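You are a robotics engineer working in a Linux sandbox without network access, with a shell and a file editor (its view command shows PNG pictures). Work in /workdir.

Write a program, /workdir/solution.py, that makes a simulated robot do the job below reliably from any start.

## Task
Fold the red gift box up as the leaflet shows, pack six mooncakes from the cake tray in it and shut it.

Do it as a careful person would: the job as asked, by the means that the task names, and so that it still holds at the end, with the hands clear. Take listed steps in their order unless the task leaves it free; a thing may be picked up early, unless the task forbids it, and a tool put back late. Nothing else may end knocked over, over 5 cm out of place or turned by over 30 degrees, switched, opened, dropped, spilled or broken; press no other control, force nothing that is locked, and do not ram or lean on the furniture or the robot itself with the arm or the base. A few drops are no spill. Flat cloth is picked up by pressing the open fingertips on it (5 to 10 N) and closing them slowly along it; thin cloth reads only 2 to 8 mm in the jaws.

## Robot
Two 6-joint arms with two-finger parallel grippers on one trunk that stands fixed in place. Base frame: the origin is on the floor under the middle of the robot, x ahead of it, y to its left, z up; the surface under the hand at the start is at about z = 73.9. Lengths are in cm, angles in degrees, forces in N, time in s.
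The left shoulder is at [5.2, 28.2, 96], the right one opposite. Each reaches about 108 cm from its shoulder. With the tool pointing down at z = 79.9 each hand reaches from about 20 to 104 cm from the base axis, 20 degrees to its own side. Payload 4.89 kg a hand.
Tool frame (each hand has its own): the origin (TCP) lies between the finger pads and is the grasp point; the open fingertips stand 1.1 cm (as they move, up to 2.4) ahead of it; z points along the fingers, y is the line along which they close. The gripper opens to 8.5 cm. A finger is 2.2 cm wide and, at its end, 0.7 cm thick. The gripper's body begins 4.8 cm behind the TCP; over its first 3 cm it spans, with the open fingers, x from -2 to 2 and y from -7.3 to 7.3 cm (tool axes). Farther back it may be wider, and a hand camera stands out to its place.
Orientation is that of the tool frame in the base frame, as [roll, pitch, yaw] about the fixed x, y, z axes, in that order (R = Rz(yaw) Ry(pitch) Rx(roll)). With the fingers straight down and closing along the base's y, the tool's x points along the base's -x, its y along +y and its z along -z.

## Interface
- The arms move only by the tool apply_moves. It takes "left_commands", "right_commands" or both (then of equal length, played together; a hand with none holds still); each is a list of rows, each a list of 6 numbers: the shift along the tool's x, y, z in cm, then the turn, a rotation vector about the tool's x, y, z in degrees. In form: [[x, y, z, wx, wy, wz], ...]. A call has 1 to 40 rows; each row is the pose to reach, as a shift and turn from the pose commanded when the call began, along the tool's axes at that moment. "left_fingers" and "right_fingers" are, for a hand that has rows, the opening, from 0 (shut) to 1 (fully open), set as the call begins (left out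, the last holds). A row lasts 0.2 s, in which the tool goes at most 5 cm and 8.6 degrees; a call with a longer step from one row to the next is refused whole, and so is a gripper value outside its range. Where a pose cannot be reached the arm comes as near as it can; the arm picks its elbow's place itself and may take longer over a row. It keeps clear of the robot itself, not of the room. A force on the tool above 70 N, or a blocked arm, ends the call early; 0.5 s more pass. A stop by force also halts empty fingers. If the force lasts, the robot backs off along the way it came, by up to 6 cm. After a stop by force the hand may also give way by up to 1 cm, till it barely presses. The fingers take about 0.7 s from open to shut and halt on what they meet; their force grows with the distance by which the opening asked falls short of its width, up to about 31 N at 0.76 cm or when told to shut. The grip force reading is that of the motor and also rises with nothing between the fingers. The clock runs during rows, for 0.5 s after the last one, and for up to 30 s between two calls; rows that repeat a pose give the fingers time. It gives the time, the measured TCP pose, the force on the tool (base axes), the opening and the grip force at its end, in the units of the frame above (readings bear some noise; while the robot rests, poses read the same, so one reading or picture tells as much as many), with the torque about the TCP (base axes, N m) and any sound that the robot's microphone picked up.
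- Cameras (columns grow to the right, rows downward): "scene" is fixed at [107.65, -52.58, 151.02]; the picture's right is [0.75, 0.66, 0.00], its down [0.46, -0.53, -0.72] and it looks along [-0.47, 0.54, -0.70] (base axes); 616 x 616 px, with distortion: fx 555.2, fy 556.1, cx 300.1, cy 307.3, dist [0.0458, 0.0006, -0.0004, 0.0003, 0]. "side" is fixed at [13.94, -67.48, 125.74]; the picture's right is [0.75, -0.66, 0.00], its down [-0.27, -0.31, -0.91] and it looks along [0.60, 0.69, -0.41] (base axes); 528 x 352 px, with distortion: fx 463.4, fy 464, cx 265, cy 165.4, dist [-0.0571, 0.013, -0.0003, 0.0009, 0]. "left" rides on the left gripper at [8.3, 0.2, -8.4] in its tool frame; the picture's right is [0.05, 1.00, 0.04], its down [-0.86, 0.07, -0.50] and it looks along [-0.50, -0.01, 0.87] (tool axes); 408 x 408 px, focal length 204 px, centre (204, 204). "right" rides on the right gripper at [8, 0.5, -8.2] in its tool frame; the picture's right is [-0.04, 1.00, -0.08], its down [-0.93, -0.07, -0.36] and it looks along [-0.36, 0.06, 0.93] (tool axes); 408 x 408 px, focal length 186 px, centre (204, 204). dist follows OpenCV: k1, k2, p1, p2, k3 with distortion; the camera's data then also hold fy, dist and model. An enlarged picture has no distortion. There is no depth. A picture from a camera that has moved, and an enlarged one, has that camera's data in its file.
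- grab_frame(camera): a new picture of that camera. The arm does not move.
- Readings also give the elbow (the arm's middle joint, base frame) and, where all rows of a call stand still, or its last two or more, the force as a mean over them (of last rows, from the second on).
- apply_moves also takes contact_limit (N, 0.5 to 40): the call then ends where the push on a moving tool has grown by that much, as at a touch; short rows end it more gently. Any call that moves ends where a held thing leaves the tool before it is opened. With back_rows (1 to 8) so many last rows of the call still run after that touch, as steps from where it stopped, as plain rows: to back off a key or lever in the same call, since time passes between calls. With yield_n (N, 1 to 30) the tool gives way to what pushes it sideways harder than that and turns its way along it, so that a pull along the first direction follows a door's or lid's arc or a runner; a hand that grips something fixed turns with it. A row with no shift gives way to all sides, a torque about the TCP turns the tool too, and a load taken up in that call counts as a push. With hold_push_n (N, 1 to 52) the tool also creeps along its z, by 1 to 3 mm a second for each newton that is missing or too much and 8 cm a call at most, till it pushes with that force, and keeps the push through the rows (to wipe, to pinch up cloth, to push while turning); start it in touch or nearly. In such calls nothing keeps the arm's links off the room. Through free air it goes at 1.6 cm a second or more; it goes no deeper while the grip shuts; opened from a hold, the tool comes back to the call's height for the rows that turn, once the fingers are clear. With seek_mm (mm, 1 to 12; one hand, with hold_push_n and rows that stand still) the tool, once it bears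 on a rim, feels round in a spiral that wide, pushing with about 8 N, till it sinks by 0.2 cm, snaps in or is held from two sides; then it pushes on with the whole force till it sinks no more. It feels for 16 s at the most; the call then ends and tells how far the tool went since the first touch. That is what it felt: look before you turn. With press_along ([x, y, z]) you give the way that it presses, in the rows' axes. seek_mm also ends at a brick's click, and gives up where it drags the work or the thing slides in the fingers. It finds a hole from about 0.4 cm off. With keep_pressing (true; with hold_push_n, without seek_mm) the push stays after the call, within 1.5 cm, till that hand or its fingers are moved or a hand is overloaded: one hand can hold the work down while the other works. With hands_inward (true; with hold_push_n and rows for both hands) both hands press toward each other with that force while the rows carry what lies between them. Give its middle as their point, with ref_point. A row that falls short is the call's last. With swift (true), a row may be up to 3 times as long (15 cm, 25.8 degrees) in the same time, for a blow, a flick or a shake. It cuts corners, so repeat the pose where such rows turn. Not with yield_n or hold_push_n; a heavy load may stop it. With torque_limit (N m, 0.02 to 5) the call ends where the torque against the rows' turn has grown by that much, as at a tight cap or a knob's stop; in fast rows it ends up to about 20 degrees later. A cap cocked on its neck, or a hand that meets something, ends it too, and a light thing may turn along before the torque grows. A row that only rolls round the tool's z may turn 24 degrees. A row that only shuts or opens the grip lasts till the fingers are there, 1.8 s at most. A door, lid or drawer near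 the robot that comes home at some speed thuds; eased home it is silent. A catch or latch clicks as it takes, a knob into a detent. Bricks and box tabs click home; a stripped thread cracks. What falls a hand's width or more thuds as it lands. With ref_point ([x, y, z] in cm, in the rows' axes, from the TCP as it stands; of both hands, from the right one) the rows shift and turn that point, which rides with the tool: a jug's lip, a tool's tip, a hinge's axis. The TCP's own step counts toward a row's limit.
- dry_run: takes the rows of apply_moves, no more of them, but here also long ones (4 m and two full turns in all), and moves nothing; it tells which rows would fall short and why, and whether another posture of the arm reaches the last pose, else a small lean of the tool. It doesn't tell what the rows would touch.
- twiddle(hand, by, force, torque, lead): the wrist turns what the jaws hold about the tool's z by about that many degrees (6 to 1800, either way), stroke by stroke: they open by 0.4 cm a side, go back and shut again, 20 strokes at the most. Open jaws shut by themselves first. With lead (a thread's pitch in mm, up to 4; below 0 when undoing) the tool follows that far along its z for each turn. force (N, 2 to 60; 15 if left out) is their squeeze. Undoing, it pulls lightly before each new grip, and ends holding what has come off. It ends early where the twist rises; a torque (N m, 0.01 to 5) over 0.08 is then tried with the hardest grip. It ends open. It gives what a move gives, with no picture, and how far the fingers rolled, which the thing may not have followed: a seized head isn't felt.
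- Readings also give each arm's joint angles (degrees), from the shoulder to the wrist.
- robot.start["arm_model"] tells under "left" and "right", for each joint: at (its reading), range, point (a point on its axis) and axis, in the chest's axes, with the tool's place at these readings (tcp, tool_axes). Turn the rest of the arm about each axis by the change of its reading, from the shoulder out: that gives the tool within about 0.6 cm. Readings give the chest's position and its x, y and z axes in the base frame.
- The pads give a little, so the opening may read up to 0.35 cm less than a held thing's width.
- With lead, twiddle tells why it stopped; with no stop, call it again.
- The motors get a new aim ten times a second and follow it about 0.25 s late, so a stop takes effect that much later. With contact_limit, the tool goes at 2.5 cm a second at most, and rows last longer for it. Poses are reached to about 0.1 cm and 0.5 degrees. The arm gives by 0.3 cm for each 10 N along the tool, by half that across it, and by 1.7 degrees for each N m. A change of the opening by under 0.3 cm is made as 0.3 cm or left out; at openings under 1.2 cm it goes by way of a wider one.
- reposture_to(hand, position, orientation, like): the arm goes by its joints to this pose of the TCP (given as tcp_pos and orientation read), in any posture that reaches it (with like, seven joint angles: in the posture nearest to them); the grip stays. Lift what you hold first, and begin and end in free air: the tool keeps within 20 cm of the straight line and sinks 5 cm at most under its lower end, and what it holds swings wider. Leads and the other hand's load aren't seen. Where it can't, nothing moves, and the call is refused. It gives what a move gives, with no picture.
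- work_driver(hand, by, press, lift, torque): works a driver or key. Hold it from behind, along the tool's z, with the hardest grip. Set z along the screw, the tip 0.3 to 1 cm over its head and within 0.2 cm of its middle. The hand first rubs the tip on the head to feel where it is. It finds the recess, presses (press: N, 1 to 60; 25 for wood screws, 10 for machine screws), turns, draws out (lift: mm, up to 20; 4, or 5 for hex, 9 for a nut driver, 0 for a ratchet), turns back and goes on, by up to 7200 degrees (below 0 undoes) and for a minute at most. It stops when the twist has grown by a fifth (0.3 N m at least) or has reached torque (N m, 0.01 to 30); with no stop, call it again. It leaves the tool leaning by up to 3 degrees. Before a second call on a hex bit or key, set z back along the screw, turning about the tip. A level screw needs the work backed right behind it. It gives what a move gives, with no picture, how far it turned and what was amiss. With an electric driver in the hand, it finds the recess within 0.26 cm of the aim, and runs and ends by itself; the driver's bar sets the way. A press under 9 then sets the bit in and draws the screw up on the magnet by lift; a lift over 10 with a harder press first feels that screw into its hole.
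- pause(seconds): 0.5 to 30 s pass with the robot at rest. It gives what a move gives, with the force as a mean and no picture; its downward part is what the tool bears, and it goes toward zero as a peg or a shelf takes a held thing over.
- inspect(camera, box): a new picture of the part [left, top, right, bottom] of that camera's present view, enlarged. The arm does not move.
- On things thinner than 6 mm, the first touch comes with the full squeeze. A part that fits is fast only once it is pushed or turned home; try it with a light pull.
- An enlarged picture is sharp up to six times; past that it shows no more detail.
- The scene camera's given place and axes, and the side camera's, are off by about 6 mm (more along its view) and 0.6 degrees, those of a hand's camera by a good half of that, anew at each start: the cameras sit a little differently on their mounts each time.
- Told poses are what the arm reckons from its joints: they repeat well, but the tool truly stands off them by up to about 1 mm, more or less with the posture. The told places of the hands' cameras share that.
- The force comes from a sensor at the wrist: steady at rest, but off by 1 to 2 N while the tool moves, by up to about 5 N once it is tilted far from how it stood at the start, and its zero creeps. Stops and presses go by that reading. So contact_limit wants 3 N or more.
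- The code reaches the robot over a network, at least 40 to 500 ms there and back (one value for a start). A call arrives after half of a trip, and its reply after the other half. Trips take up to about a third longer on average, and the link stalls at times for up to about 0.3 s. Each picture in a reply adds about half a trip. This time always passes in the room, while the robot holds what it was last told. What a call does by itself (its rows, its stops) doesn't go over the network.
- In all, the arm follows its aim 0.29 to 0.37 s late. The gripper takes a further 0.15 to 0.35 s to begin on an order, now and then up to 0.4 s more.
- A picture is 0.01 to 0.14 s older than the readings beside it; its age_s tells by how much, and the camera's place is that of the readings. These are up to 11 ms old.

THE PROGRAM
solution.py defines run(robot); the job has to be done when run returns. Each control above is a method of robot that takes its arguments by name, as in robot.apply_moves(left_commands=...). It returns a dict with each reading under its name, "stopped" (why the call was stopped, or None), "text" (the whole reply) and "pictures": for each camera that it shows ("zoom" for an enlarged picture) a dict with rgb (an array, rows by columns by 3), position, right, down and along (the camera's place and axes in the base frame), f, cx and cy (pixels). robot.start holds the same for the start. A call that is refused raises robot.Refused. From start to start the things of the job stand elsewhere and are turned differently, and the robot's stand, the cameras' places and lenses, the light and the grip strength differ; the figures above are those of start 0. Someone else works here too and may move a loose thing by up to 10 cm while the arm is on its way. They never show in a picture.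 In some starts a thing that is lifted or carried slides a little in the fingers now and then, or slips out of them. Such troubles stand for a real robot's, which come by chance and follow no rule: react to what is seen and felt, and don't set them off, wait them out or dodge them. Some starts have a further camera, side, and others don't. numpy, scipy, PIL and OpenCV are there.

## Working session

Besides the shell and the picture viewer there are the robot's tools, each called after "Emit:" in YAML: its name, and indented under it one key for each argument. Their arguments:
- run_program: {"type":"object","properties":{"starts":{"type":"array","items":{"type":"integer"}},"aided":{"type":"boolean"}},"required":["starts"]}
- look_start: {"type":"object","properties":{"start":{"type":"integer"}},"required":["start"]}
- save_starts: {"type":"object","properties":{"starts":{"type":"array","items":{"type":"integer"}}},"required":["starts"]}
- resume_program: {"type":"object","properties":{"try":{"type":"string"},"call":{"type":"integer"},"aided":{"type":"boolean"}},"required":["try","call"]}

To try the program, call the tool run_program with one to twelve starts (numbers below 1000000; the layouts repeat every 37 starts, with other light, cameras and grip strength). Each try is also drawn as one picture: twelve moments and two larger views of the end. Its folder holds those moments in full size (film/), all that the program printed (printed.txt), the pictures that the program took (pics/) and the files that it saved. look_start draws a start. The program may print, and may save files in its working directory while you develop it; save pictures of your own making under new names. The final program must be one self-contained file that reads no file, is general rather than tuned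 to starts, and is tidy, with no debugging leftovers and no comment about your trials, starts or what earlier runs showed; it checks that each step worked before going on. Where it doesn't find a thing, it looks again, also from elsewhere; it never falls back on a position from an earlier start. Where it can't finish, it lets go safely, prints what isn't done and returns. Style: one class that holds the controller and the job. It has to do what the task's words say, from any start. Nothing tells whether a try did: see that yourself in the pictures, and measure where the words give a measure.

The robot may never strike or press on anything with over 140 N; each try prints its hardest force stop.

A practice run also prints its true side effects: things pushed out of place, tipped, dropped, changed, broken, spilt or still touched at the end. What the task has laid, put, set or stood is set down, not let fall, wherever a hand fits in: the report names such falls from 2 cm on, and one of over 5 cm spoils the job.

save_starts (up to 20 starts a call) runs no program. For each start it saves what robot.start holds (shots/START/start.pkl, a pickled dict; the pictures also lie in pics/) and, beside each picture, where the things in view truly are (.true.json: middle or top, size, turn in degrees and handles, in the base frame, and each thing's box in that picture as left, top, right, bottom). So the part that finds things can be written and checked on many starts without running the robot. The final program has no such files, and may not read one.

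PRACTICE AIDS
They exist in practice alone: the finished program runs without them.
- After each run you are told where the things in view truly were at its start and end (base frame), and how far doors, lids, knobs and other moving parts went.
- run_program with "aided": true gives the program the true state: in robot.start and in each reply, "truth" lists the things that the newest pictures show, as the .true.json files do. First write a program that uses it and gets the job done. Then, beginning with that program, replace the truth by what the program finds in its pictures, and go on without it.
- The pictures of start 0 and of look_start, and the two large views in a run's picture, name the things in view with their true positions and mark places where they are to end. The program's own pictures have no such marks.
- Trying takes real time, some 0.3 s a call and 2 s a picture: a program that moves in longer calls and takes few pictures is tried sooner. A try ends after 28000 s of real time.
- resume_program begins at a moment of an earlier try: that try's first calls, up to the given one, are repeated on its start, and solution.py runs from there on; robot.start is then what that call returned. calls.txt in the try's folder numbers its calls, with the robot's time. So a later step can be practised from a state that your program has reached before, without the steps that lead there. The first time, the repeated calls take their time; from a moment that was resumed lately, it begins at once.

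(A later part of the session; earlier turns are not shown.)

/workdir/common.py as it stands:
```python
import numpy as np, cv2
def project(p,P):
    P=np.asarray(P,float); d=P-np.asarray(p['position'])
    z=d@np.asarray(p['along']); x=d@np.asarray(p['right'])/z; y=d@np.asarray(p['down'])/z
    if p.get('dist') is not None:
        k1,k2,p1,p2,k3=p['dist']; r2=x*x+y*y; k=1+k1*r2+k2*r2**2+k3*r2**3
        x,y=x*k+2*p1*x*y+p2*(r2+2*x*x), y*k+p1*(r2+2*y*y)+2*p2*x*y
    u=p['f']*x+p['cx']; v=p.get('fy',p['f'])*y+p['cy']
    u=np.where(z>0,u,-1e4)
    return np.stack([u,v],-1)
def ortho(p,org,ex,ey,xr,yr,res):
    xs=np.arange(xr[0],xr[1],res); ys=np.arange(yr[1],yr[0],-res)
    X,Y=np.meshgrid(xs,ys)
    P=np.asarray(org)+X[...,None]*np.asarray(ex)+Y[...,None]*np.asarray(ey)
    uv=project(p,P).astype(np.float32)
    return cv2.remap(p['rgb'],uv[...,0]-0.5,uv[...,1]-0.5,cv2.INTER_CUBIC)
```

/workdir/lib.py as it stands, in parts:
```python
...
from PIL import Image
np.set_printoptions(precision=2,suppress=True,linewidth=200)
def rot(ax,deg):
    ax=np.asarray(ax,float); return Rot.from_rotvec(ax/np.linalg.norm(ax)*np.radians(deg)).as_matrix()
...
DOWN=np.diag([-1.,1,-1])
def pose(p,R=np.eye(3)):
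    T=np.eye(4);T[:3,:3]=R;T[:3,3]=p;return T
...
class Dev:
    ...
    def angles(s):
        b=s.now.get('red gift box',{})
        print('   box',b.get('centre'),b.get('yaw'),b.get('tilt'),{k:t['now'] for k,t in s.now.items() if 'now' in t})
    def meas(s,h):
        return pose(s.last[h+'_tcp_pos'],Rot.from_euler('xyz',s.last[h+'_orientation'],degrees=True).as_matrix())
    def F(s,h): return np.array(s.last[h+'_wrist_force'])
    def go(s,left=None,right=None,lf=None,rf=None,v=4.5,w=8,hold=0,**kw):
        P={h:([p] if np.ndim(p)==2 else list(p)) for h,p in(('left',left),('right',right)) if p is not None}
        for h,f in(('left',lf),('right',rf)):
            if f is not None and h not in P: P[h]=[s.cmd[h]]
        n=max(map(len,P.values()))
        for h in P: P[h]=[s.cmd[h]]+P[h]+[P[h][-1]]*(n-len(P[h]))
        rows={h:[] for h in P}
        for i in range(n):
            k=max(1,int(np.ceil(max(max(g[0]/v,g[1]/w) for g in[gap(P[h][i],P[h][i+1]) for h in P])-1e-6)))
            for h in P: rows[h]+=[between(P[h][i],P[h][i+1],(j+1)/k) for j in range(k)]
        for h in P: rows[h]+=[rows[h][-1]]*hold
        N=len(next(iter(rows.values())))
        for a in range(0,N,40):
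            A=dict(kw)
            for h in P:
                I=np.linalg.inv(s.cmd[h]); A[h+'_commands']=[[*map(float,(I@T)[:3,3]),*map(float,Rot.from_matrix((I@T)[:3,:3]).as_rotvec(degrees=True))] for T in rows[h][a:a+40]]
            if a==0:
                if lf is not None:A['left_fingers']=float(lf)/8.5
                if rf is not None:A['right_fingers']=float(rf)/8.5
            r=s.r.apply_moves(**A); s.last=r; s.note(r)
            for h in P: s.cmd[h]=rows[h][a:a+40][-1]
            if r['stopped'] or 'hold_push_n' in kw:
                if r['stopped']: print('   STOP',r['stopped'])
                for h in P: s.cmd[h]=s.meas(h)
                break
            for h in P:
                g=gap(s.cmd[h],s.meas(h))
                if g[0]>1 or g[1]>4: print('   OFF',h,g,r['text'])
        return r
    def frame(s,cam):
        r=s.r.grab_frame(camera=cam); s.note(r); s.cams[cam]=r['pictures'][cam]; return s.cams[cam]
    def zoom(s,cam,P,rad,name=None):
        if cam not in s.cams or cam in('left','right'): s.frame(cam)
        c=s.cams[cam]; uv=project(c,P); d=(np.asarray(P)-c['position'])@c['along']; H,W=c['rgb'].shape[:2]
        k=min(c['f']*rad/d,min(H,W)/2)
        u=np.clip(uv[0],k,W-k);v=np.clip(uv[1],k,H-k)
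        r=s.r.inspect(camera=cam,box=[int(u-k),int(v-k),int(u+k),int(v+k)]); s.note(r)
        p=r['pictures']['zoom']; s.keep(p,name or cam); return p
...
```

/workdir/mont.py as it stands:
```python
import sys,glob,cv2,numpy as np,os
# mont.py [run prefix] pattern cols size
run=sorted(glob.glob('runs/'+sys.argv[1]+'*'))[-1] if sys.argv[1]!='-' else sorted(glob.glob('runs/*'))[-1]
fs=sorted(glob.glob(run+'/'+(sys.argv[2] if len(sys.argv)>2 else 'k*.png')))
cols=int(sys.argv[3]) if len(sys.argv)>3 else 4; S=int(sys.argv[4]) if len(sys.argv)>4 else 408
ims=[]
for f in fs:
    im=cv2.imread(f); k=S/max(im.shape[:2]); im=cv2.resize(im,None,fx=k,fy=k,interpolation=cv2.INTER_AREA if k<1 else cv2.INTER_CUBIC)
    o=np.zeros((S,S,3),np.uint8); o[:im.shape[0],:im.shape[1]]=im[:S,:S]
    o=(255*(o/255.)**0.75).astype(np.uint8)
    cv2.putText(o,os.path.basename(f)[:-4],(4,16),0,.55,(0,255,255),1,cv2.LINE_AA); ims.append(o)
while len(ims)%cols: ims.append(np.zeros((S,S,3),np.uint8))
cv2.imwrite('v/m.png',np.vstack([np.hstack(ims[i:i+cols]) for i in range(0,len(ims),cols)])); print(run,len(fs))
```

View /workdir/v/m.png

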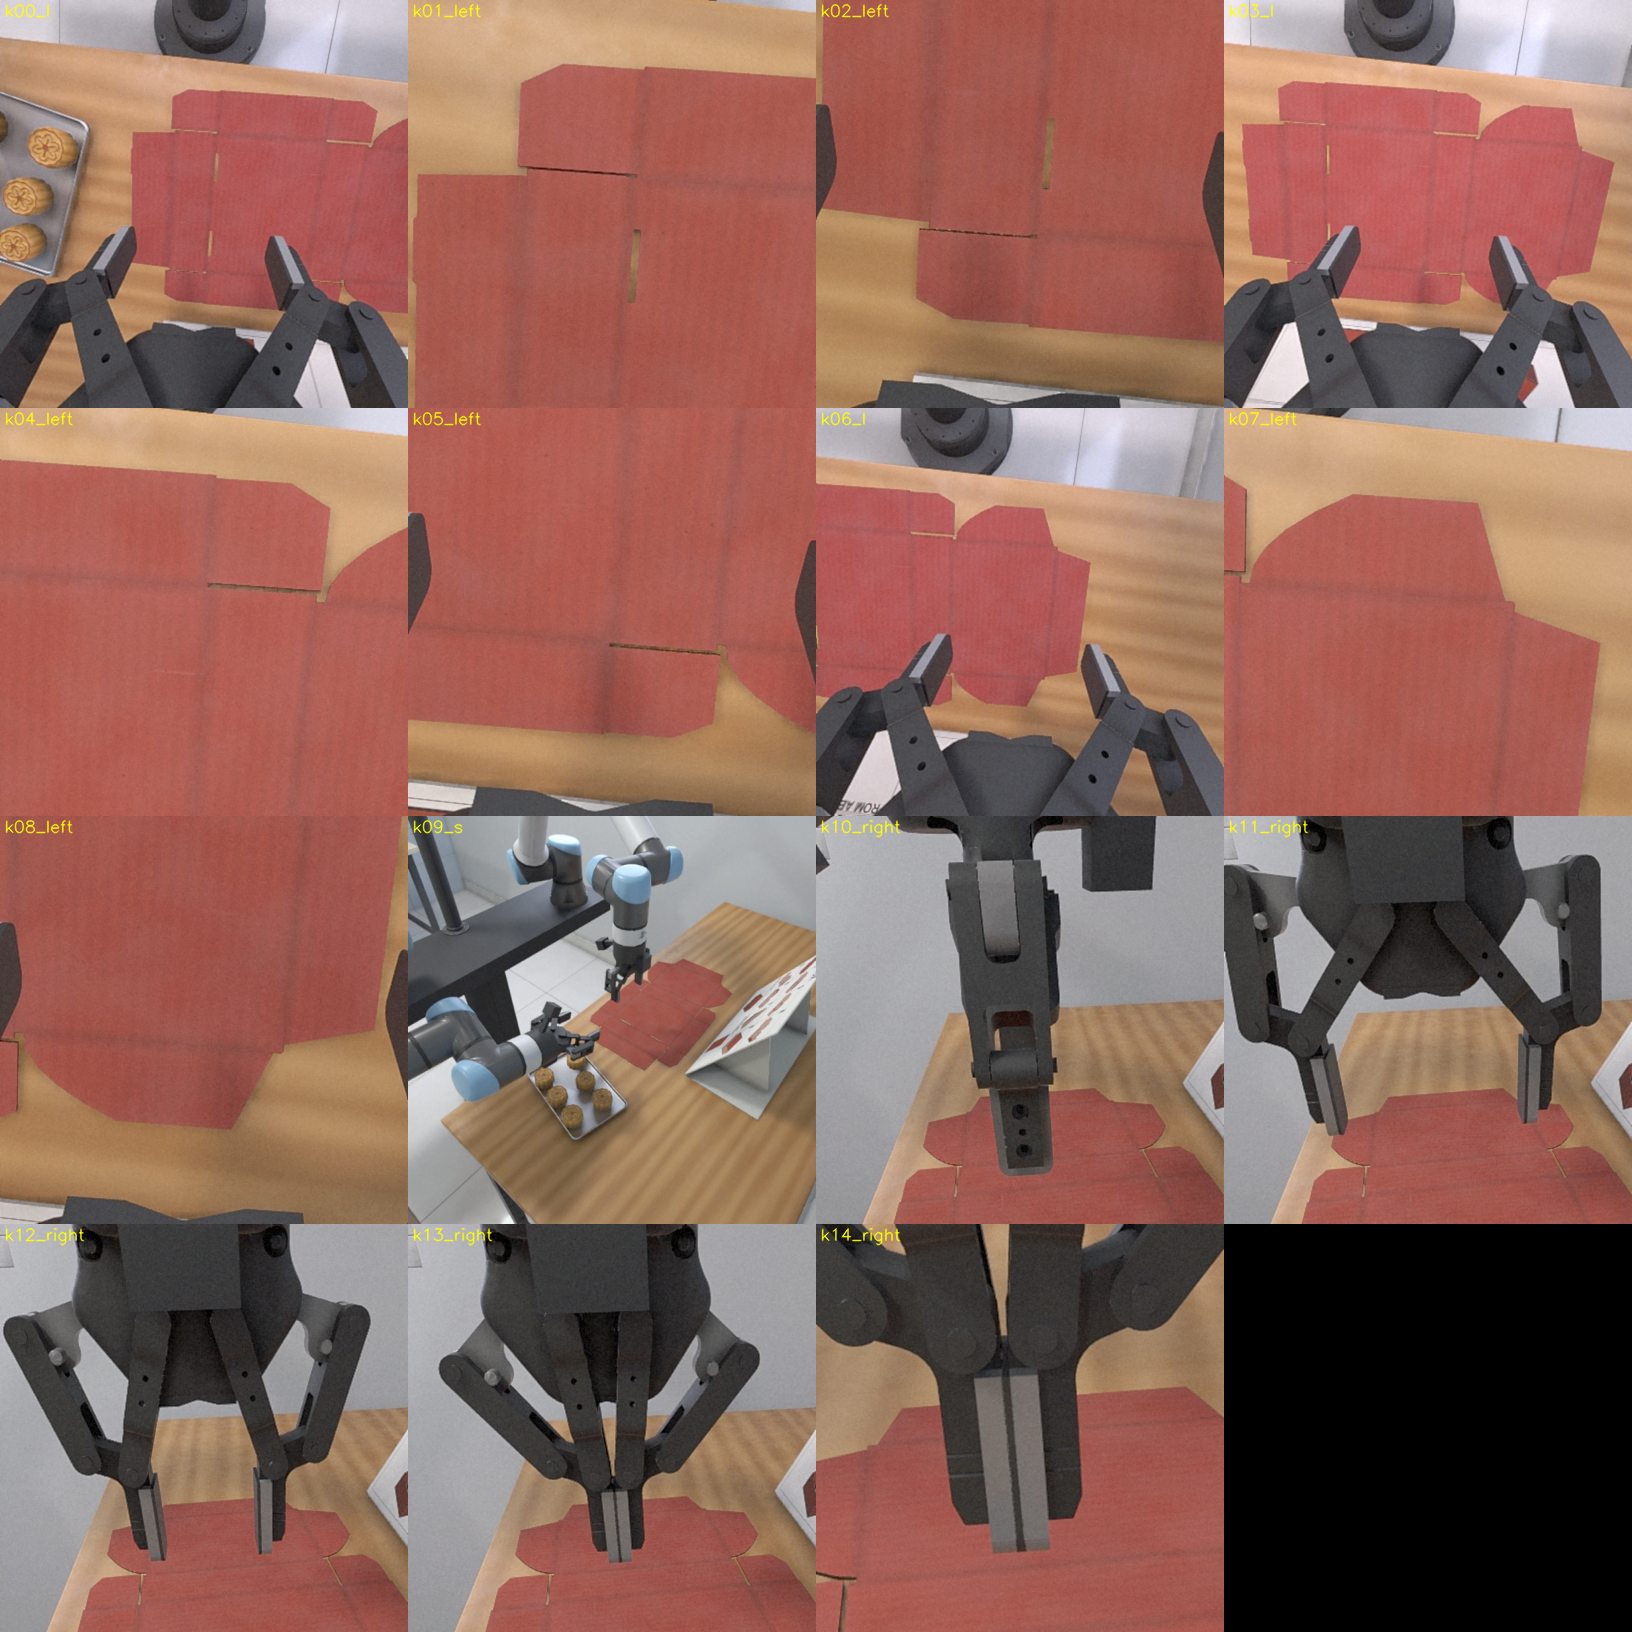

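```bash
cd /workdir && head -20 runs/003_start0/printed.txt && python - <<'EOF'
import pickle,numpy as np,cv2,glob
from common import *
from PIL import Image
a=np.radians(2.7); ex=[np.cos(a),np.sin(a),0]; ey=[-np.sin(a),np.cos(a),0]
res=0.03
out=[]
for f,yr in (('k01',(-20,-2)),('k04',(-2,14)),('k07',(14,32))):
    p=pickle.load(open(f'runs/003_start0/{f}_left.pkl','rb'))
    out.append(ortho(p,[67.42,15.2,74.1],ey,-np.array(ex),yr,(0,17),res))
A=np.hstack(out); out=[]
for f,yr in (('k02',(-20,-2)),('k05',(-2,14)),('k08',(14,32))):
    p=pickle.load(open(f'runs/003_start0/{f}_left.pkl','rb'))
    out.append(ortho(p,[67.42,15.2,74.1],ey,-np.array(ex),yr,(-17,0),res))
im=np.vstack([A,np.hstack(out)]).copy()
im=(255*(im/255)**.7).astype(np.uint8)
for y in range(-20,32):
    for x in range(-17,17):
        cv2.circle(im,(int((y+20)/res),int((x+17)/res)),2 if x%5==0 and y%5==0 else 1,(0,255,255) if x%5==0 or y%5==0 else (0,0,0),-1)
        if x%5==0 and y%5==0: cv2.putText(im,f'{x},{y}',(int((y+20)/res)+3,int((x+17)/res)-3),0,.4,(255,255,255),1)
Image.fromarray(im).save('v/m.png')
EOF
```

```text
[[ 1.   -0.05  0.   67.4 ]
 [ 0.05  1.    0.   15.2 ]
 [ 0.    0.    1.   73.9 ]
 [ 0.    0.    0.    1.  ]]
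<class 'list'> ['red gift box', 'mooncake', 'red gift box inside', 'mooncake', 'mooncake', 'mooncake', 'mooncake', 'mooncake', 'red gift box back wall', 'red gift box right back ear', 'red gift box lid', 'red gift box right lid wing', 'red gift box right side', 'gift box leaflet', 'red gift box left back ear', 'red gift box left lid wing']
[[ 0.05 -0.87 -0.5   8.21]
 [ 1.    0.07 -0.01  0.23]
 [ 0.04 -0.5   0.87 -8.55]
 [ 0.    0.    0.    1.  ]]
t: 2.2
left_tcp_pos: [67.75, 7.26, 89.93]
left_orientation: [-180.0, -20.0, -176.9]
left_wrist_force: [-0.3, 0.4, -0.1]
left_mean force: [-0.17, -0.88, -0.36]
left_ft_torque: [-0.05, -0.02, 0.0]
left_gripper_width: 8.52
left_finger_force: 0.0
left_joint angles: [16.2, 44.2, 0.0, 61.4, 86.6, 83.5, 18.2]
left_elbow: [34.21, 33.09, 126.52]
right_tcp_pos: [65.72, -41.83, 107.28]
```

View /workdir/v/m.png

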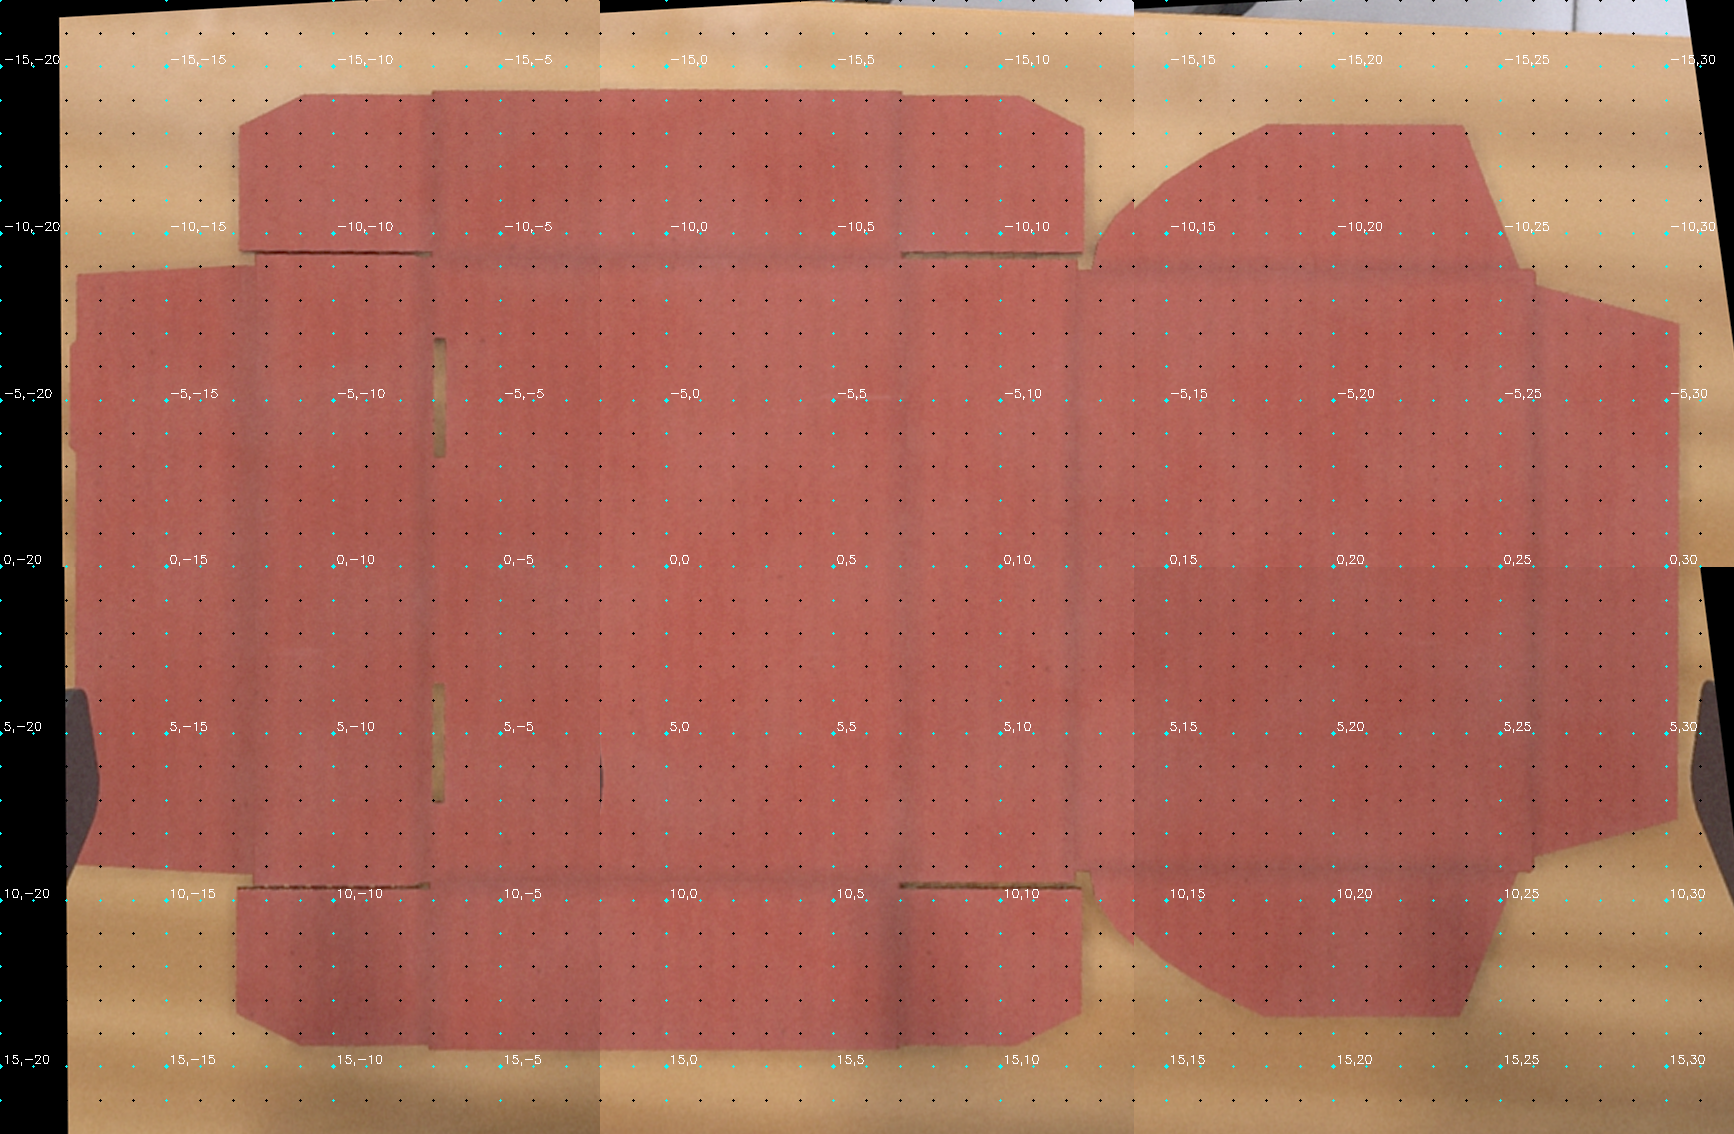

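```bash
cd /workdir && cat > e2.py <<'EOF'
def run(robot):
    d=Dev(robot); B=pose([67.42,15.2,73.92],rot(Z,2.7)); I=np.linalg.inv(B)
    def tip(p,R=DOWN): return B@pose(p,R)@pose([0,0,-2.4])
    def rep(tag):
        print(tag,*[f"{h[0]} {(I@d.meas(h)@[0,0,2.4,1])[:3]} F{np.array(d.last.get(h+'_mean force',d.F(h)))}" for h in('left','right')]); d.angles()
    RR=rot(X,25)@rot(Z,90)@DOWN
    d.go(left=tip([-17,2,3]),right=tip([0,-4,12],RR),lf=0,rf=0)
    d.go(left=tip([-17,2,1]),right=tip([0,-4,1.5],RR),hold=3); rep('above')
    r=d.go(left=tip([-17,2,-1]),v=.1,contact_limit=3); rep('touch'); print(r['text'][:100])
    z0=(I@d.meas('left')@[0,0,2.4,1])[2]
    for dz in(0,.05,.1,.15,.2):
        d.go(left=tip([-17,2,z0+dz]),hold=3); rep(dz)
    d.go(right=tip([0,-4,-1],RR),v=.1,contact_limit=10); rep('rtouch')
    d.frame('left')
    z=z0+.15
    for x in(-16.2,-16,-15.9,-15.8,-15.7):
        d.go(left=tip([x,2,z]),hold=3); rep(x)
    for a in(5,10,20,30,45,60):
        A=np.radians(a)
        d.go(left=tip([-9.6-5*np.cos(A)-1.1,2,z+5*np.sin(A)]),v=.3,hold=3); rep(a)
        if a in(10,45): d.zoom('side',B[:3,3],20)
    for x in(-12,-10.7,-12,-14,-16,-10.7,-9,-16,-9,-7,-16):
        d.go(left=tip([x,2,3.5]),v=1,hold=3); rep(x)
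    d.zoom('side',B[:3,3],20);d.zoom('scene',B[:3,3],25)
EOF
cat lib.py e2.py > solution.py
```

```text
(no output)
```

Emit:
run_program:
  starts: [0]
  aided: true

```text
start 0: the program ran to its end; ended at 69 s after 36 calls; force stops 0; side effects: mc box is still touched; picture: runs/004_start0/film.png
truly, at the start (base frame, cm): red gift box middle [67.4, 15.2, 74.0], turned 3.0 degrees; mooncake middle [66.9, -23.0, 75.7], turned -58.0 degrees; red gift box inside top [67.4, 15.3, 74.1], turned 3.0 degrees; mooncake middle [73.3, -24.4, 75.7], turned -155.0 degrees; mooncake middle [62.5, -12.3, 75.7], turned 74.0 degrees; mooncake middle [60.5, -21.4, 75.7], turned 23.0 degrees; mooncake middle [75.4, -16.6, 75.7], turned -60.0 degrees; mooncake middle [69.0, -15.6, 75.7], turned 54.0 degrees; red gift box back wall middle [67.0, 25.0, 74.0], turned to -0.0 degrees (shut 90.0, open 0.0); red gift box right back ear middle [79.1, 25.5, 74.0], turned to 0.0 degrees (shut 90.0, open 0.0); red gift box lid middle [66.5, 34.4, 74.0], turned to 0.0 degrees (shut 90.0, open 0.0); red gift box right lid wing middle [77.7, 35.3, 74.0], turned to 0.0 degrees (shut 90.0, open 0.0); red gift box right side middle [79.6, 15.8, 74.0], turned to 0.0 degrees (shut 90.0, open 0.0); gift box leaflet middle [95.3, 24.3, 87.2], turned -89.0 degrees; red gift box left back ear middle [54.8, 24.4, 74.0], turned to 0.0 degrees (shut 90.0, open 0.0); red gift box left lid wing middle [55.3, 34.3, 74.0], turned to 0.0 degrees (shut 90.0, open 0.0)
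truly, at the end (base frame, cm): red gift box middle [67.6, 15.2, 74.0], turned 3.0 degrees; mooncake middle [66.9, -23.0, 75.7], turned -58.0 degrees; red gift box inside top [67.6, 15.3, 74.1], turned 3.0 degrees; mooncake middle [73.3, -24.4, 75.7], turned -155.0 degrees; mooncake middle [62.5, -12.3, 75.7], turned 74.0 degrees; mooncake middle [60.5, -21.4, 75.7], turned 23.0 degrees; mooncake middle [75.4, -16.6, 75.7], turned -60.0 degrees; mooncake middle [69.0, -15.6, 75.7], turned 54.0 degrees; red gift box front wall middle [68.0, 5.4, 74.0], turned to 0.0 degrees (shut 90.0, open 0.0); red gift box left side middle [55.4, 14.6, 74.0], turned to 0.0 degrees (shut 90.0, open 0.0); red gift box wall top middle [68.1, 2.6, 74.0], turned to -0.0 degrees (shut 90.0, open 0.0); red gift box left back ear middle [55.0, 24.4, 74.0], turned to -0.0 degrees (shut 90.0, open 0.0); red gift box inner wall middle [68.3, -0.2, 74.0], turned to 0.0 degrees (shut 90.0, open 0.0); red gift box left front ear middle [55.9, 4.8, 74.0], turned to 0.0 degrees (shut 90.0, open 0.0); red gift box right front ear middle [80.2, 5.9, 74.0], turned to 0.0 degrees (shut 90.0, open 0.0); red gift box right side middle [79.8, 15.8, 74.0], turned to 0.0 degrees (shut 90.0, open 0.0)
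truly, parts that move: red gift box back wall turns from 90 (shut) to 0 (open) degrees: -0 at the start, -0 to -0 on the way, -0 at the end; red gift box right back ear turns from 90 (shut) to 0 (open) degrees: 0 at the start, 0 to 0 on the way, 0 at the end; red gift box lid turns from 90 (shut) to 0 (open) degrees: 0 at the start, 0 to 0 on the way, 0 at the end; red gift box right lid wing turns from 90 (shut) to 0 (open) degrees: 0 at the start, 0 to 0 on the way, 0 at the end; red gift box right side turns from 90 (shut) to 0 (open) degrees: 0 at the start, 0 to 0 on the way, 0 at the end; red gift box left back ear turns from 90 (shut) to 0 (open) degrees: 0 at the start, 0 to 0 on the way, -0 at the end; red gift box left lid wing turns from 90 (shut) to 0 (open) degrees: 0 at the start, 0 to 0 on the way, 0 at the end; red gift box left side turns from 90 (shut) to 0 (open) degrees: 0 at the start, 0 to 0 on the way, 0 at the end
x [67.6, 15.2, 74.0] 3.0 0 {'front wall': 0.0, 'left side': 0.0, 'wall top': -0.0, 'left back ear': 0.0, 'inner wall': -0.0, 'left front ear': 0.0, 'right front ear': 0.0, 'right side': 0.0}
-14 l [-13.95   1.98   3.52] F[-0.41  0.13  0.03] r [-0.   -3.98  0.65] F[-0.29  0.17  2.32]
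   box [67.6, 15.2, 74.0] 3.0 0 {'front wall': 0.0, 'left side': 0.0, 'wall top': -0.0, 'left back ear': -0.0, 'inner wall': -0.0, 'left front ear': 0.0, 'right front ear': 0.0, 'right side': 0.0}
-16 l [-15.96   2.05   3.51] F[-0.89  0.32 -0.02] r [-0.   -3.98  0.65] F[-0.2   0.12  2.31]
   box [67.6, 15.2, 74.0] 3.0 0 {'front wall': 0.0, 'left side': 0.0, 'wall top': -0.0, 'left back ear': -0.0, 'inner wall': -0.0, 'left front ear': 0.0, 'right front ear': 0.0, 'right side': 0.0}
-10.7 l [-10.67   2.     3.5 ] F[-1.07 -0.03 -0.2 ] r [-0.   -3.98  0.65] F[-0.4   0.21  2.36]
   box [67.6, 15.2, 74.0] 3.0 0 {'front wall': 0.0, 'left side': 0.0, 'wall top': -0.0, 'left back ear': -0.0, 'inner wall': -0.0, 'left front ear': 0.0, 'right front ear': 0.0, 'right side': 0.0}
-9 l [-9.01  2.    3.53] F[-0.54 -0.35 -0.39] r [-0.   -3.98  0.65] F[-0.43  0.21  2.32]
   box [67.6, 15.2, 74.0] 3.0 0 {'front wall': 0.0, 'left side': 0.0, 'wall top': -0.0, 'left back ear': -0.0, 'inner wall': -0.0, 'left front ear': 0.0, 'back wall': -0.0, 'right front ear': 0.0}
-16 l [-15.97   2.     3.55] F[-0.31 -0.39 -0.13] r [-0.   -3.98  0.65] F[-0.37  0.34  2.27]
   box [67.6, 15.2, 74.0] 3.0 0 {'front wall': 0.0, 'left side': 0.0, 'wall top': -0.0, 'left back ear': -0.0, 'inner wall': -0.0, 'left front ear': 0.0, 'right front ear': 0.0, 'right side': 0.0}
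-9 l [-8.99  2.05  3.48] F[-0.85 -0.39 -0.2 ] r [-0.   -3.98  0.65] F[-0.5   0.25  2.26]
   box [67.6, 15.2, 74.0] 3.0 0 {'front wall': 0.0, 'left side': 0.0, 'wall top': -0.0, 'left back ear': -0.0, 'inner wall': -0.0, 'left front ear': 0.0, 'back wall': -0.0, 'right front ear': 0.0}
-7 l [-7.02  2.04  3.52] F[-0.56 -0.32 -0.19] r [-0.   -3.98  0.65] F[-0.39  0.17  2.27]
   box [67.6, 15.2, 74.0] 3.0 0 {'front wall': 0.0, 'left side': 0.0, 'wall top': -0.0, 'inner wall': -0.0, 'left back ear': -0.0, 'back wall': -0.0, 'left front ear': 0.0, 'right front ear': 0.0}
-16 l [-15.97   1.97   3.52] F[-0.11 -0.11  0.26] r [-0.   -3.98  0.65] F[-0.29  0.28  2.23]
   box [67.6, 15.2, 74.0] 3.0 0 {'front wall': 0.0, 'left side': 0.0, 'wall top': -0.0, 'left back ear': -0.0, 'inner wall': 0.0, 'left front ear': 0.0, 'right front ear': 0.0, 'right side': 0.0}
```

```bash
cd /workdir && python mont.py - 'k*.png' 4 408
```

```text
runs/004_start0 4
```

View /workdir/v/m.png

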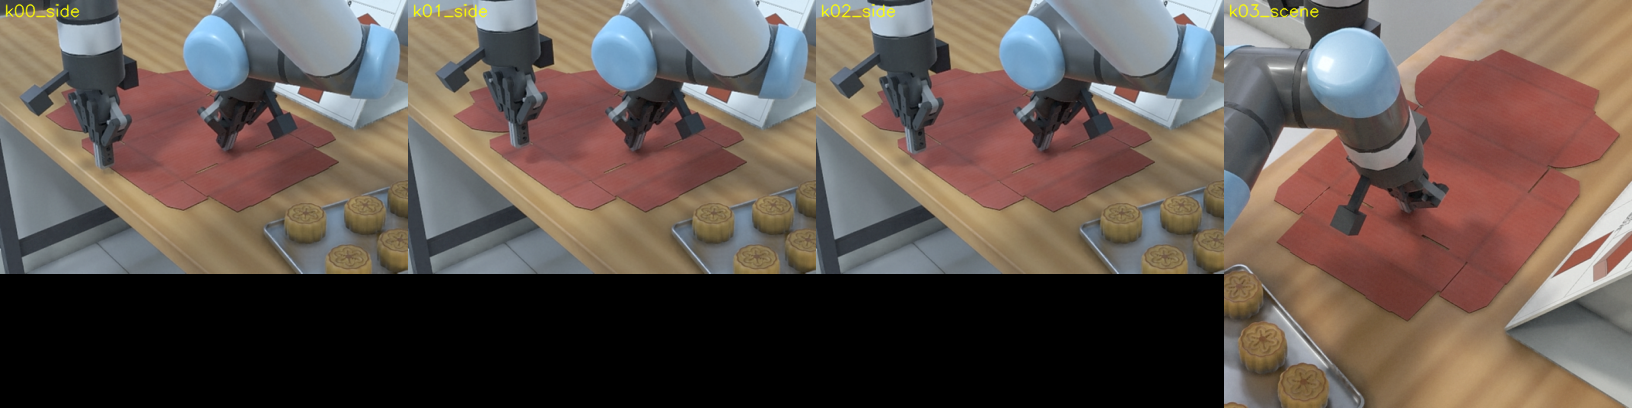

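```bash
cd /workdir && grep -v '   box' runs/004_start0/printed.txt | head -24; head -12 runs/004_start0/calls.txt
```

```text
above l [-16.99   2.02   1.03] F[-0.39 -0.76  0.05] r [ 0.03 -3.93  1.55] F[0.24 0.19 0.85]
   STOP stopped in row 12 (left hand): the force on the tool changed by as much as was asked; the commanded pose now lies on the row's line, as far along as the tool got
touch l [-16.98   2.01  -0.01] F[ 0.5 -0.2  0.4] r [ 0.03 -3.93  1.55] F[ 0.1 -0.1  0.8]
t: 10.5
left_tcp_pos: [50.36, 16.4, 76.31]
left_orientation: [179.8, 0.1, -177.3]
left_wrist_force: 
0 l [-16.99   2.01   0.  ] F[-0.33 -0.74  0.11] r [ 0.03 -3.93  1.55] F[0.05 0.11 0.96]
0.05 l [-16.99   2.     0.  ] F[-0.29 -0.72  0.07] r [ 0.03 -3.93  1.55] F[0.08 0.12 0.97]
0.1 l [-16.98   1.99   0.12] F[-0.12 -0.38  0.09] r [ 0.03 -3.93  1.55] F[0.06 0.11 0.96]
0.15 l [-16.99   1.99   0.12] F[-0.09 -0.33  0.04] r [ 0.03 -3.93  1.55] F[0.05 0.13 0.95]
0.2 l [-17.     1.99   0.22] F[ 0.46 -0.14 -0.16] r [ 0.03 -3.93  1.55] F[0.03 0.15 0.96]
   STOP stopped in row 16 (right hand): the force on the tool changed by as much as was asked; the commanded pose now lies on the row's line, as far along as the tool got
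rtouch l [-17.     1.99   0.22] F[ 0.7 -0.1 -0.3] r [ 0.01 -3.97  0.66] F[-0.2  0.6  2.7]
-16.2 l [-16.2    1.96   0.12] F[-0.49 -0.01 -0.32] r [-0.   -3.97  0.65] F[0.05 0.56 2.22]
-16 l [-15.98   2.02   0.13] F[-0.6   0.01  0.25] r [-0.   -3.97  0.65] F[-0.01  0.55  2.22]
-15.9 l [-15.89   1.99   0.14] F[-0.4  -0.46 -0.09] r [-0.   -3.98  0.65] F[-0.12  0.32  2.23]
-15.8 l [-15.79   1.96   0.14] F[-0.99 -0.34 -0.04] r [ 0.01 -3.98  0.65] F[0.18 0.22 2.08]
-15.7 l [-15.79   1.96   0.14] F[-0.99 -0.29 -0.05] r [ 0.01 -3.98  0.65] F[0.29 0.22 2.04]
5 l [-15.69   2.03   0.62] F[-0.33  0.09 -0.48] r [-0.   -3.98  0.65] F[-0.08  0.1   2.25]
10 l [-15.65   1.96   1.08] F[-0.33 -0.44 -0.14] r [-0.   -3.98  0.65] F[-0.09  0.08  2.21]
20 l [-15.39   2.01   1.85] F[-0.3  -0.56 -0.45] r [-0.   -3.98  0.65] F[-0.08  0.12  2.22]
30 l [-15.03   2.01   2.72] F[-0.57 -0.12 -0.7 ] r [-0.   -3.98  0.65] F[-0.09  0.11  2.24]
45 l [-14.22   1.99   3.74] F[-0.91 -0.05 -0.58] r [-0.   -3.98  0.65] F[-0.14  0.17  2.25]
1 4.3 s apply_moves
2 7.3 s apply_moves
3 10.5 s apply_moves
4 12.1 s apply_moves
5 13.7 s apply_moves
6 15.4 s apply_moves
7 17.0 s apply_moves
8 18.6 s apply_moves
9 22.6 s apply_moves
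10 22.7 s grab_frame
11 24.4 s apply_moves
12 26.0 s apply_moves
```

```bash
cd /workdir && python - <<'EOF'
s=open('lib.py').read()
s=s.replace("np.set_printoptions","import builtins\ndef print(*a):\n    with open('log.txt','a') as f: builtins.print(*a,file=f)\nnp.set_printoptions")
s=s.replace("""        print('   box',b.get('centre'),b.get('yaw'),b.get('tilt'),{k:t['now'] for k,t in s.now.items() if 'now' in t})""",
"""        return f"box {b.get('centre')} {b.get('yaw')} {b.get('tilt')} "+' '.join(f"{''.join(w[0] for w in k.split())}={t['now']:.0f}" for k,t in sorted(s.now.items()) if 'now' in t and abs(t['now'])>.5)""")
s=s.replace("print('   STOP',r['stopped'])","print('   STOP',r['stopped'][:70])")
open('lib.py','w').write(s)
EOF
cat > e2.py <<'EOF'
def run(robot):
    d=Dev(robot); B=pose([67.42,15.2,73.92],rot(Z,2.7)); I=np.linalg.inv(B)
    def tip(p,R=DOWN): return B@pose(p,R)@pose([0,0,-2.4])
    def rep(tag):
        print(tag,*[f"{h[0]} {(I@d.meas(h)@[0,0,2.4,1])[:3]} F{np.array(d.last.get(h+'_mean force',d.F(h))).round(1)}" for h in('left','right')],d.angles())
    RR=rot(X,25)@rot(Z,90)@DOWN
    d.go(left=tip([-17,2,3]),right=tip([0,-4,12],RR),lf=0,rf=0)
    d.go(left=tip([-17,2,1]),right=tip([0,-4,1.5],RR))
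    z=0.03
    d.go(left=tip([-17,2,z]),right=tip([0,-4,0.2],RR),v=.3); rep('rtouch')
    d.frame('left')
    for x in(-15.95,-15.8):
        d.go(left=tip([x,2,z]),hold=2); rep(x)
    for a in(5,10,20,30,45,60):
        A=np.radians(a)
        d.go(left=tip([-9.6-5.05*np.cos(A)-1.1,2,z+5*np.sin(A)]),v=.3,hold=2); rep(a)
        if a in(10,45): d.zoom('side',B[:3,3],20)
    for x in(-12,-16,-10.7,-16,-9,-16,-7,-16):
        d.go(left=tip([x,2,3.5]),v=1,hold=2); rep(x)
    d.zoom('side',B[:3,3],20)
EOF
cat lib.py e2.py > solution.py
cat > show.sh <<'EOF'
#!/bin/bash
cd /workdir; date; R=$(ls -d runs/* | tail -1); cut -c1-${W:-230} $R/log.txt | tail -${N:-70}; python mont.py - 'k*.png' ${1:-4} ${2:-408}
EOF
chmod +x show.sh
```

```text
(no output)
```

Emit:
run_program:
  starts: [0]
  aided: true

```text
start 0: the program ran to its end; ended at 44 s after 23 calls; force stops 0; side effects: mc box is still touched; picture: runs/005_start0/film.png
truly, at the start (base frame, cm): red gift box middle [67.4, 15.2, 74.0], turned 3.0 degrees; mooncake middle [66.9, -23.0, 75.7], turned -58.0 degrees; red gift box inside top [67.4, 15.3, 74.1], turned 3.0 degrees; mooncake middle [73.3, -24.4, 75.7], turned -155.0 degrees; mooncake middle [62.5, -12.3, 75.7], turned 74.0 degrees; mooncake middle [60.5, -21.4, 75.7], turned 23.0 degrees; mooncake middle [75.4, -16.6, 75.7], turned -60.0 degrees; mooncake middle [69.0, -15.6, 75.7], turned 54.0 degrees; red gift box back wall middle [67.0, 25.0, 74.0], turned to -0.0 degrees (shut 90.0, open 0.0); red gift box right back ear middle [79.1, 25.5, 74.0], turned to 0.0 degrees (shut 90.0, open 0.0); red gift box lid middle [66.5, 34.4, 74.0], turned to 0.0 degrees (shut 90.0, open 0.0); red gift box right lid wing middle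 [77.7, 35.3, 74.0], turned to 0.0 degrees (shut 90.0, open 0.0); red gift box right side middle [79.6, 15.8, 74.0], turned to 0.0 degrees (shut 90.0, open 0.0); gift box leaflet middle [95.3, 24.3, 87.2], turned -89.0 degrees; red gift box left back ear middle [54.8, 24.4, 74.0], turned to 0.0 degrees (shut 90.0, open 0.0); red gift box left lid wing middle [55.3, 34.3, 74.0], turned to 0.0 degrees (shut 90.0, open 0.0)
truly, at the end (base frame, cm): red gift box middle [67.5, 15.2, 74.0], turned 2.0 degrees; mooncake middle [66.9, -23.0, 75.7], turned -58.0 degrees; red gift box inside top [67.5, 15.3, 74.1], turned 2.0 degrees; mooncake middle [73.3, -24.4, 75.7], turned -155.0 degrees; mooncake middle [62.5, -12.3, 75.7], turned 74.0 degrees; mooncake middle [60.5, -21.4, 75.7], turned 23.0 degrees; mooncake middle [75.4, -16.6, 75.7], turned -60.0 degrees; mooncake middle [69.0, -15.6, 75.7], turned 54.0 degrees; red gift box front wall middle [67.9, 5.4, 74.0], turned to 0.0 degrees (shut 90.0, open 0.0); red gift box left side middle [55.3, 14.7, 74.1], turned to 0.9 degrees (shut 90.0, open 0.0); red gift box wall top middle [68.1, 2.6, 74.0], turned to -0.0 degrees (shut 90.0, open 0.0); red gift box left back ear middle [54.9, 24.4, 74.1], turned to 0.0 degrees (shut 90.0, open 0.0); red gift box inner wall middle [68.2, -0.2, 74.0], turned to -0.0 degrees (shut 90.0, open 0.0); red gift box left front ear middle [55.8, 4.8, 74.1], turned to -0.0 degrees (shut 90.0, open 0.0); red gift box right front ear middle [80.1, 5.8, 74.0], turned to 0.0 degrees (shut 90.0, open 0.0); red gift box right side middle [79.7, 15.7, 74.0], turned to 0.0 degrees (shut 90.0, open 0.0)
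truly, parts that move: red gift box back wall turns from 90 (shut) to 0 (open) degrees: -0 at the start, -0 to -0 on the way, 0 at the end; red gift box right back ear turns from 90 (shut) to 0 (open) degrees: 0 at the start, 0 to 0 on the way, 0 at the end; red gift box lid turns from 90 (shut) to 0 (open) degrees: 0 at the start, 0 to 0 on the way, 0 at the end; red gift box right lid wing turns from 90 (shut) to 0 (open) degrees: 0 at the start, 0 to 0 on the way, 0 at the end; red gift box right side turns from 90 (shut) to 0 (open) degrees: 0 at the start, 0 to 0 on the way, 0 at the end; red gift box left back ear turns from 90 (shut) to 0 (open) degrees: 0 at the start, 0 to 0 on the way, 0 at the end; red gift box left lid wing turns from 90 (shut) to 0 (open) degrees: 0 at the start, 0 to 0 on the way, 0 at the end; red gift box left side turns from 90 (shut) to 0 (open) degrees: 0 at the start, 0 to 0.9 on the way, 0.9 at the end
```

```bash
/workdir/show.sh 3 528
```

```text
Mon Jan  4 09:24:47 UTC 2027
rtouch l [-17.     1.99   0.09] F[-0.9  0.2  0. ] r [ 0.02 -3.94  0.65] F[-2.3 -1.   8.6] box [67.4, 15.2, 74.0] 3.0 0 
-15.95 l [-15.97   1.99   0.01] F[-0.2 -0.2  0.3] r [ 0.02 -3.94  0.64] F[-2.3 -0.9  8.7] box [67.4, 15.2, 74.0] 3.0 0 
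-15.8 l [-15.84   2.01   0.06] F[-1.8 -0.4 -0.2] r [ 0.05 -3.94  0.65] F[-1.6 -0.8  8.5] box [67.5, 15.2, 74.0] 3.0 0 
5 l [-15.73   2.01   0.49] F[-0.5 -0.6 -0.5] r [ 0.07 -3.94  0.65] F[-0.7 -0.5  8.3] box [67.5, 15.2, 74.0] 2.0 0 ls=1
10 l [-15.67   1.99   0.95] F[-0.5 -0.1 -0.2] r [ 0.07 -3.94  0.65] F[-0.7 -0.6  8.4] box [67.5, 15.2, 74.0] 2.0 0 ls=1
20 l [-15.46   2.     1.79] F[-0.2 -0.4 -0.4] r [ 0.07 -3.94  0.65] F[-0.7 -0.6  8.3] box [67.5, 15.2, 74.0] 2.0 0 ls=1
30 l [-15.06   2.05   2.53] F[-0.8 -0.2 -0.2] r [ 0.07 -3.94  0.65] F[-0.7 -0.5  8.3] box [67.5, 15.2, 74.0] 2.0 0 ls=1
45 l [-14.3    2.     3.59] F[-0.2  0.  -0.4] r [ 0.08 -3.96  0.61] F[-0.6 -0.5  8.3] box [67.5, 15.2, 74.0] 2.0 0 ls=1
60 l [-13.22   2.02   4.41] F[-0.6 -0.1 -0.4] r [ 0.08 -3.96  0.61] F[-0.6 -0.4  8.3] box [67.5, 15.2, 74.0] 2.0 0 ls=1
-12 l [-12.     1.99   3.53] F[-0.8 -0.2 -0.5] r [ 0.08 -3.96  0.61] F[-0.6 -0.5  8.3] box [67.5, 15.2, 74.0] 2.0 0 ls=1
-16 l [-16.01   2.     3.52] F[-0.7 -0.2 -0.1] r [ 0.08 -3.96  0.61] F[-0.5 -0.5  8.2] box [67.5, 15.2, 74.0] 2.0 0 ls=1
-10.7 l [-10.74   1.99   3.53] F[-0.4 -0.3 -0.8] r [ 0.08 -3.96  0.61] F[-0.6 -0.4  8.3] box [67.5, 15.2, 74.0] 2.0 0 ls=1
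-16 l [-16.02   2.02   3.5 ] F[-0.3 -0.  -0.6] r [ 0.08 -3.96  0.61] F[-0.5 -0.4  8.3] box [67.5, 15.2, 74.0] 2.0 0 ls=1
-9 l [-9.   2.   3.5] F[-0.7 -0.6 -0.4] r [ 0.08 -3.96  0.61] F[-0.6 -0.4  8.3] box [67.5, 15.2, 74.0] 2.0 0 ls=1
-16 l [-15.97   2.01   3.52] F[-0.6 -0.4  0.2] r [ 0.08 -3.95  0.61] F[-0.4 -0.4  8.2] box [67.5, 15.2, 74.0] 2.0 0 ls=1
-7 l [-6.99  2.01  3.53] F[-0.3 -0.6 -0.6] r [ 0.08 -3.95  0.61] F[-0.6 -0.3  8.4] box [67.5, 15.2, 74.0] 2.0 0 ls=1
-16 l [-15.99   1.98   3.54] F[-0.2 -0.4 -0.1] r [ 0.08 -3.95  0.61] F[-0.5 -0.3  8.3] box [67.5, 15.2, 74.0] 2.0 0 ls=1
runs/005_start0 3
```

View /workdir/v/m.png

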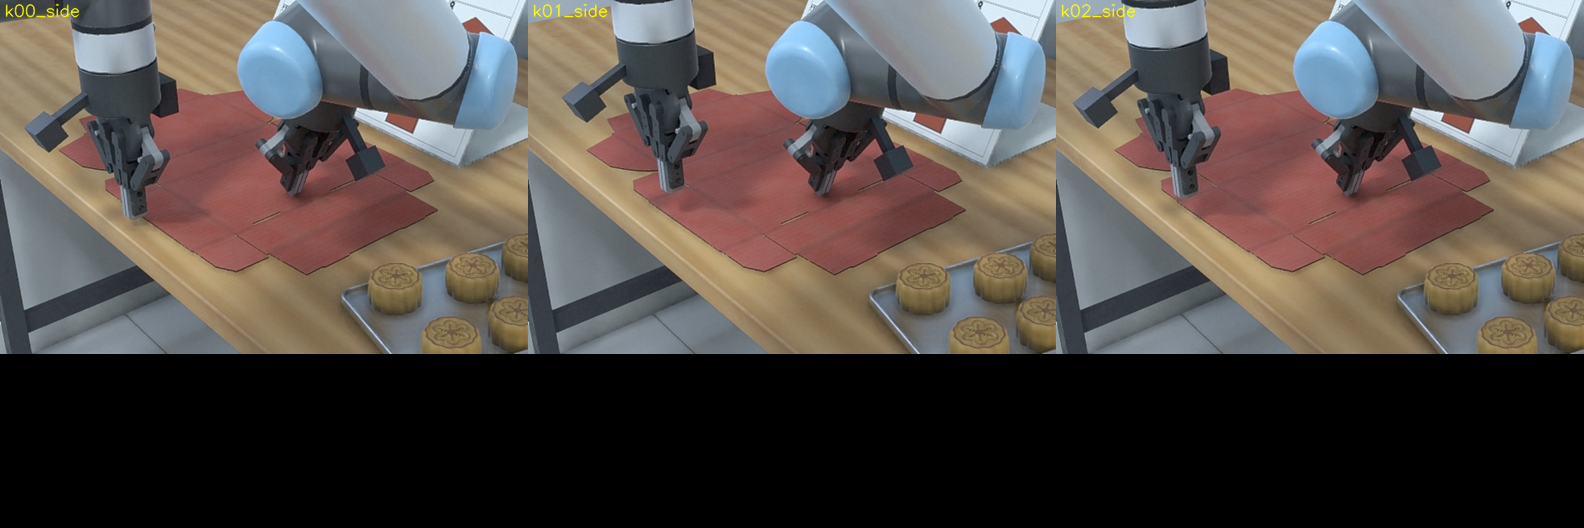

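```bash
cd /workdir && cat > e2.py <<'EOF'
def run(robot):
    d=Dev(robot); B=pose([67.42,15.2,73.92],rot(Z,2.7)); I=np.linalg.inv(B)
    def tip(p,R=DOWN): return B@pose(p,R)@pose([0,0,-2.4])
    def rep(tag):
        print(tag,*[f"{h[0]} {(I@d.meas(h)@[0,0,2.4,1])[:3]} F{np.array(d.last.get(h+'_mean force',d.F(h))).round(1)}" for h in('left','right')],d.angles())
    RR=rot(X,25)@rot(Z,90)@DOWN
    d.go(left=tip([-17,0,3]),right=tip([4,0,12],RR),lf=0,rf=0)
    d.go(left=tip([-17,0,1]),right=tip([4,0,1.5],RR))
    z=-0.05
    d.go(left=tip([-17,0,z]),right=tip([4,0,-0.1],RR),v=.3); rep('rtouch')
    d.frame('left')
    for x in(-15.8,-15.6):
        d.go(left=tip([x,0,z]),hold=2); rep(x)
    for a in(5,10,20,30,45,60):
        A=np.radians(a)
        d.go(left=tip([-9.6-4.85*np.cos(A)-1.1,0,z+4.8*np.sin(A)]),v=.3,hold=2); rep(a)
        if a in(45,): d.zoom('side',B[:3,3],20)
    if d.now['left side']['now']<10: return
    for x in(-16,-10.7,-16,-9,-16,-7,-16):
        d.go(left=tip([x,0,3.5]),v=1,hold=2); rep(x)
    d.zoom('side',B[:3,3],20)
EOF
cat lib.py e2.py > solution.py
```

```text
(no output)
```

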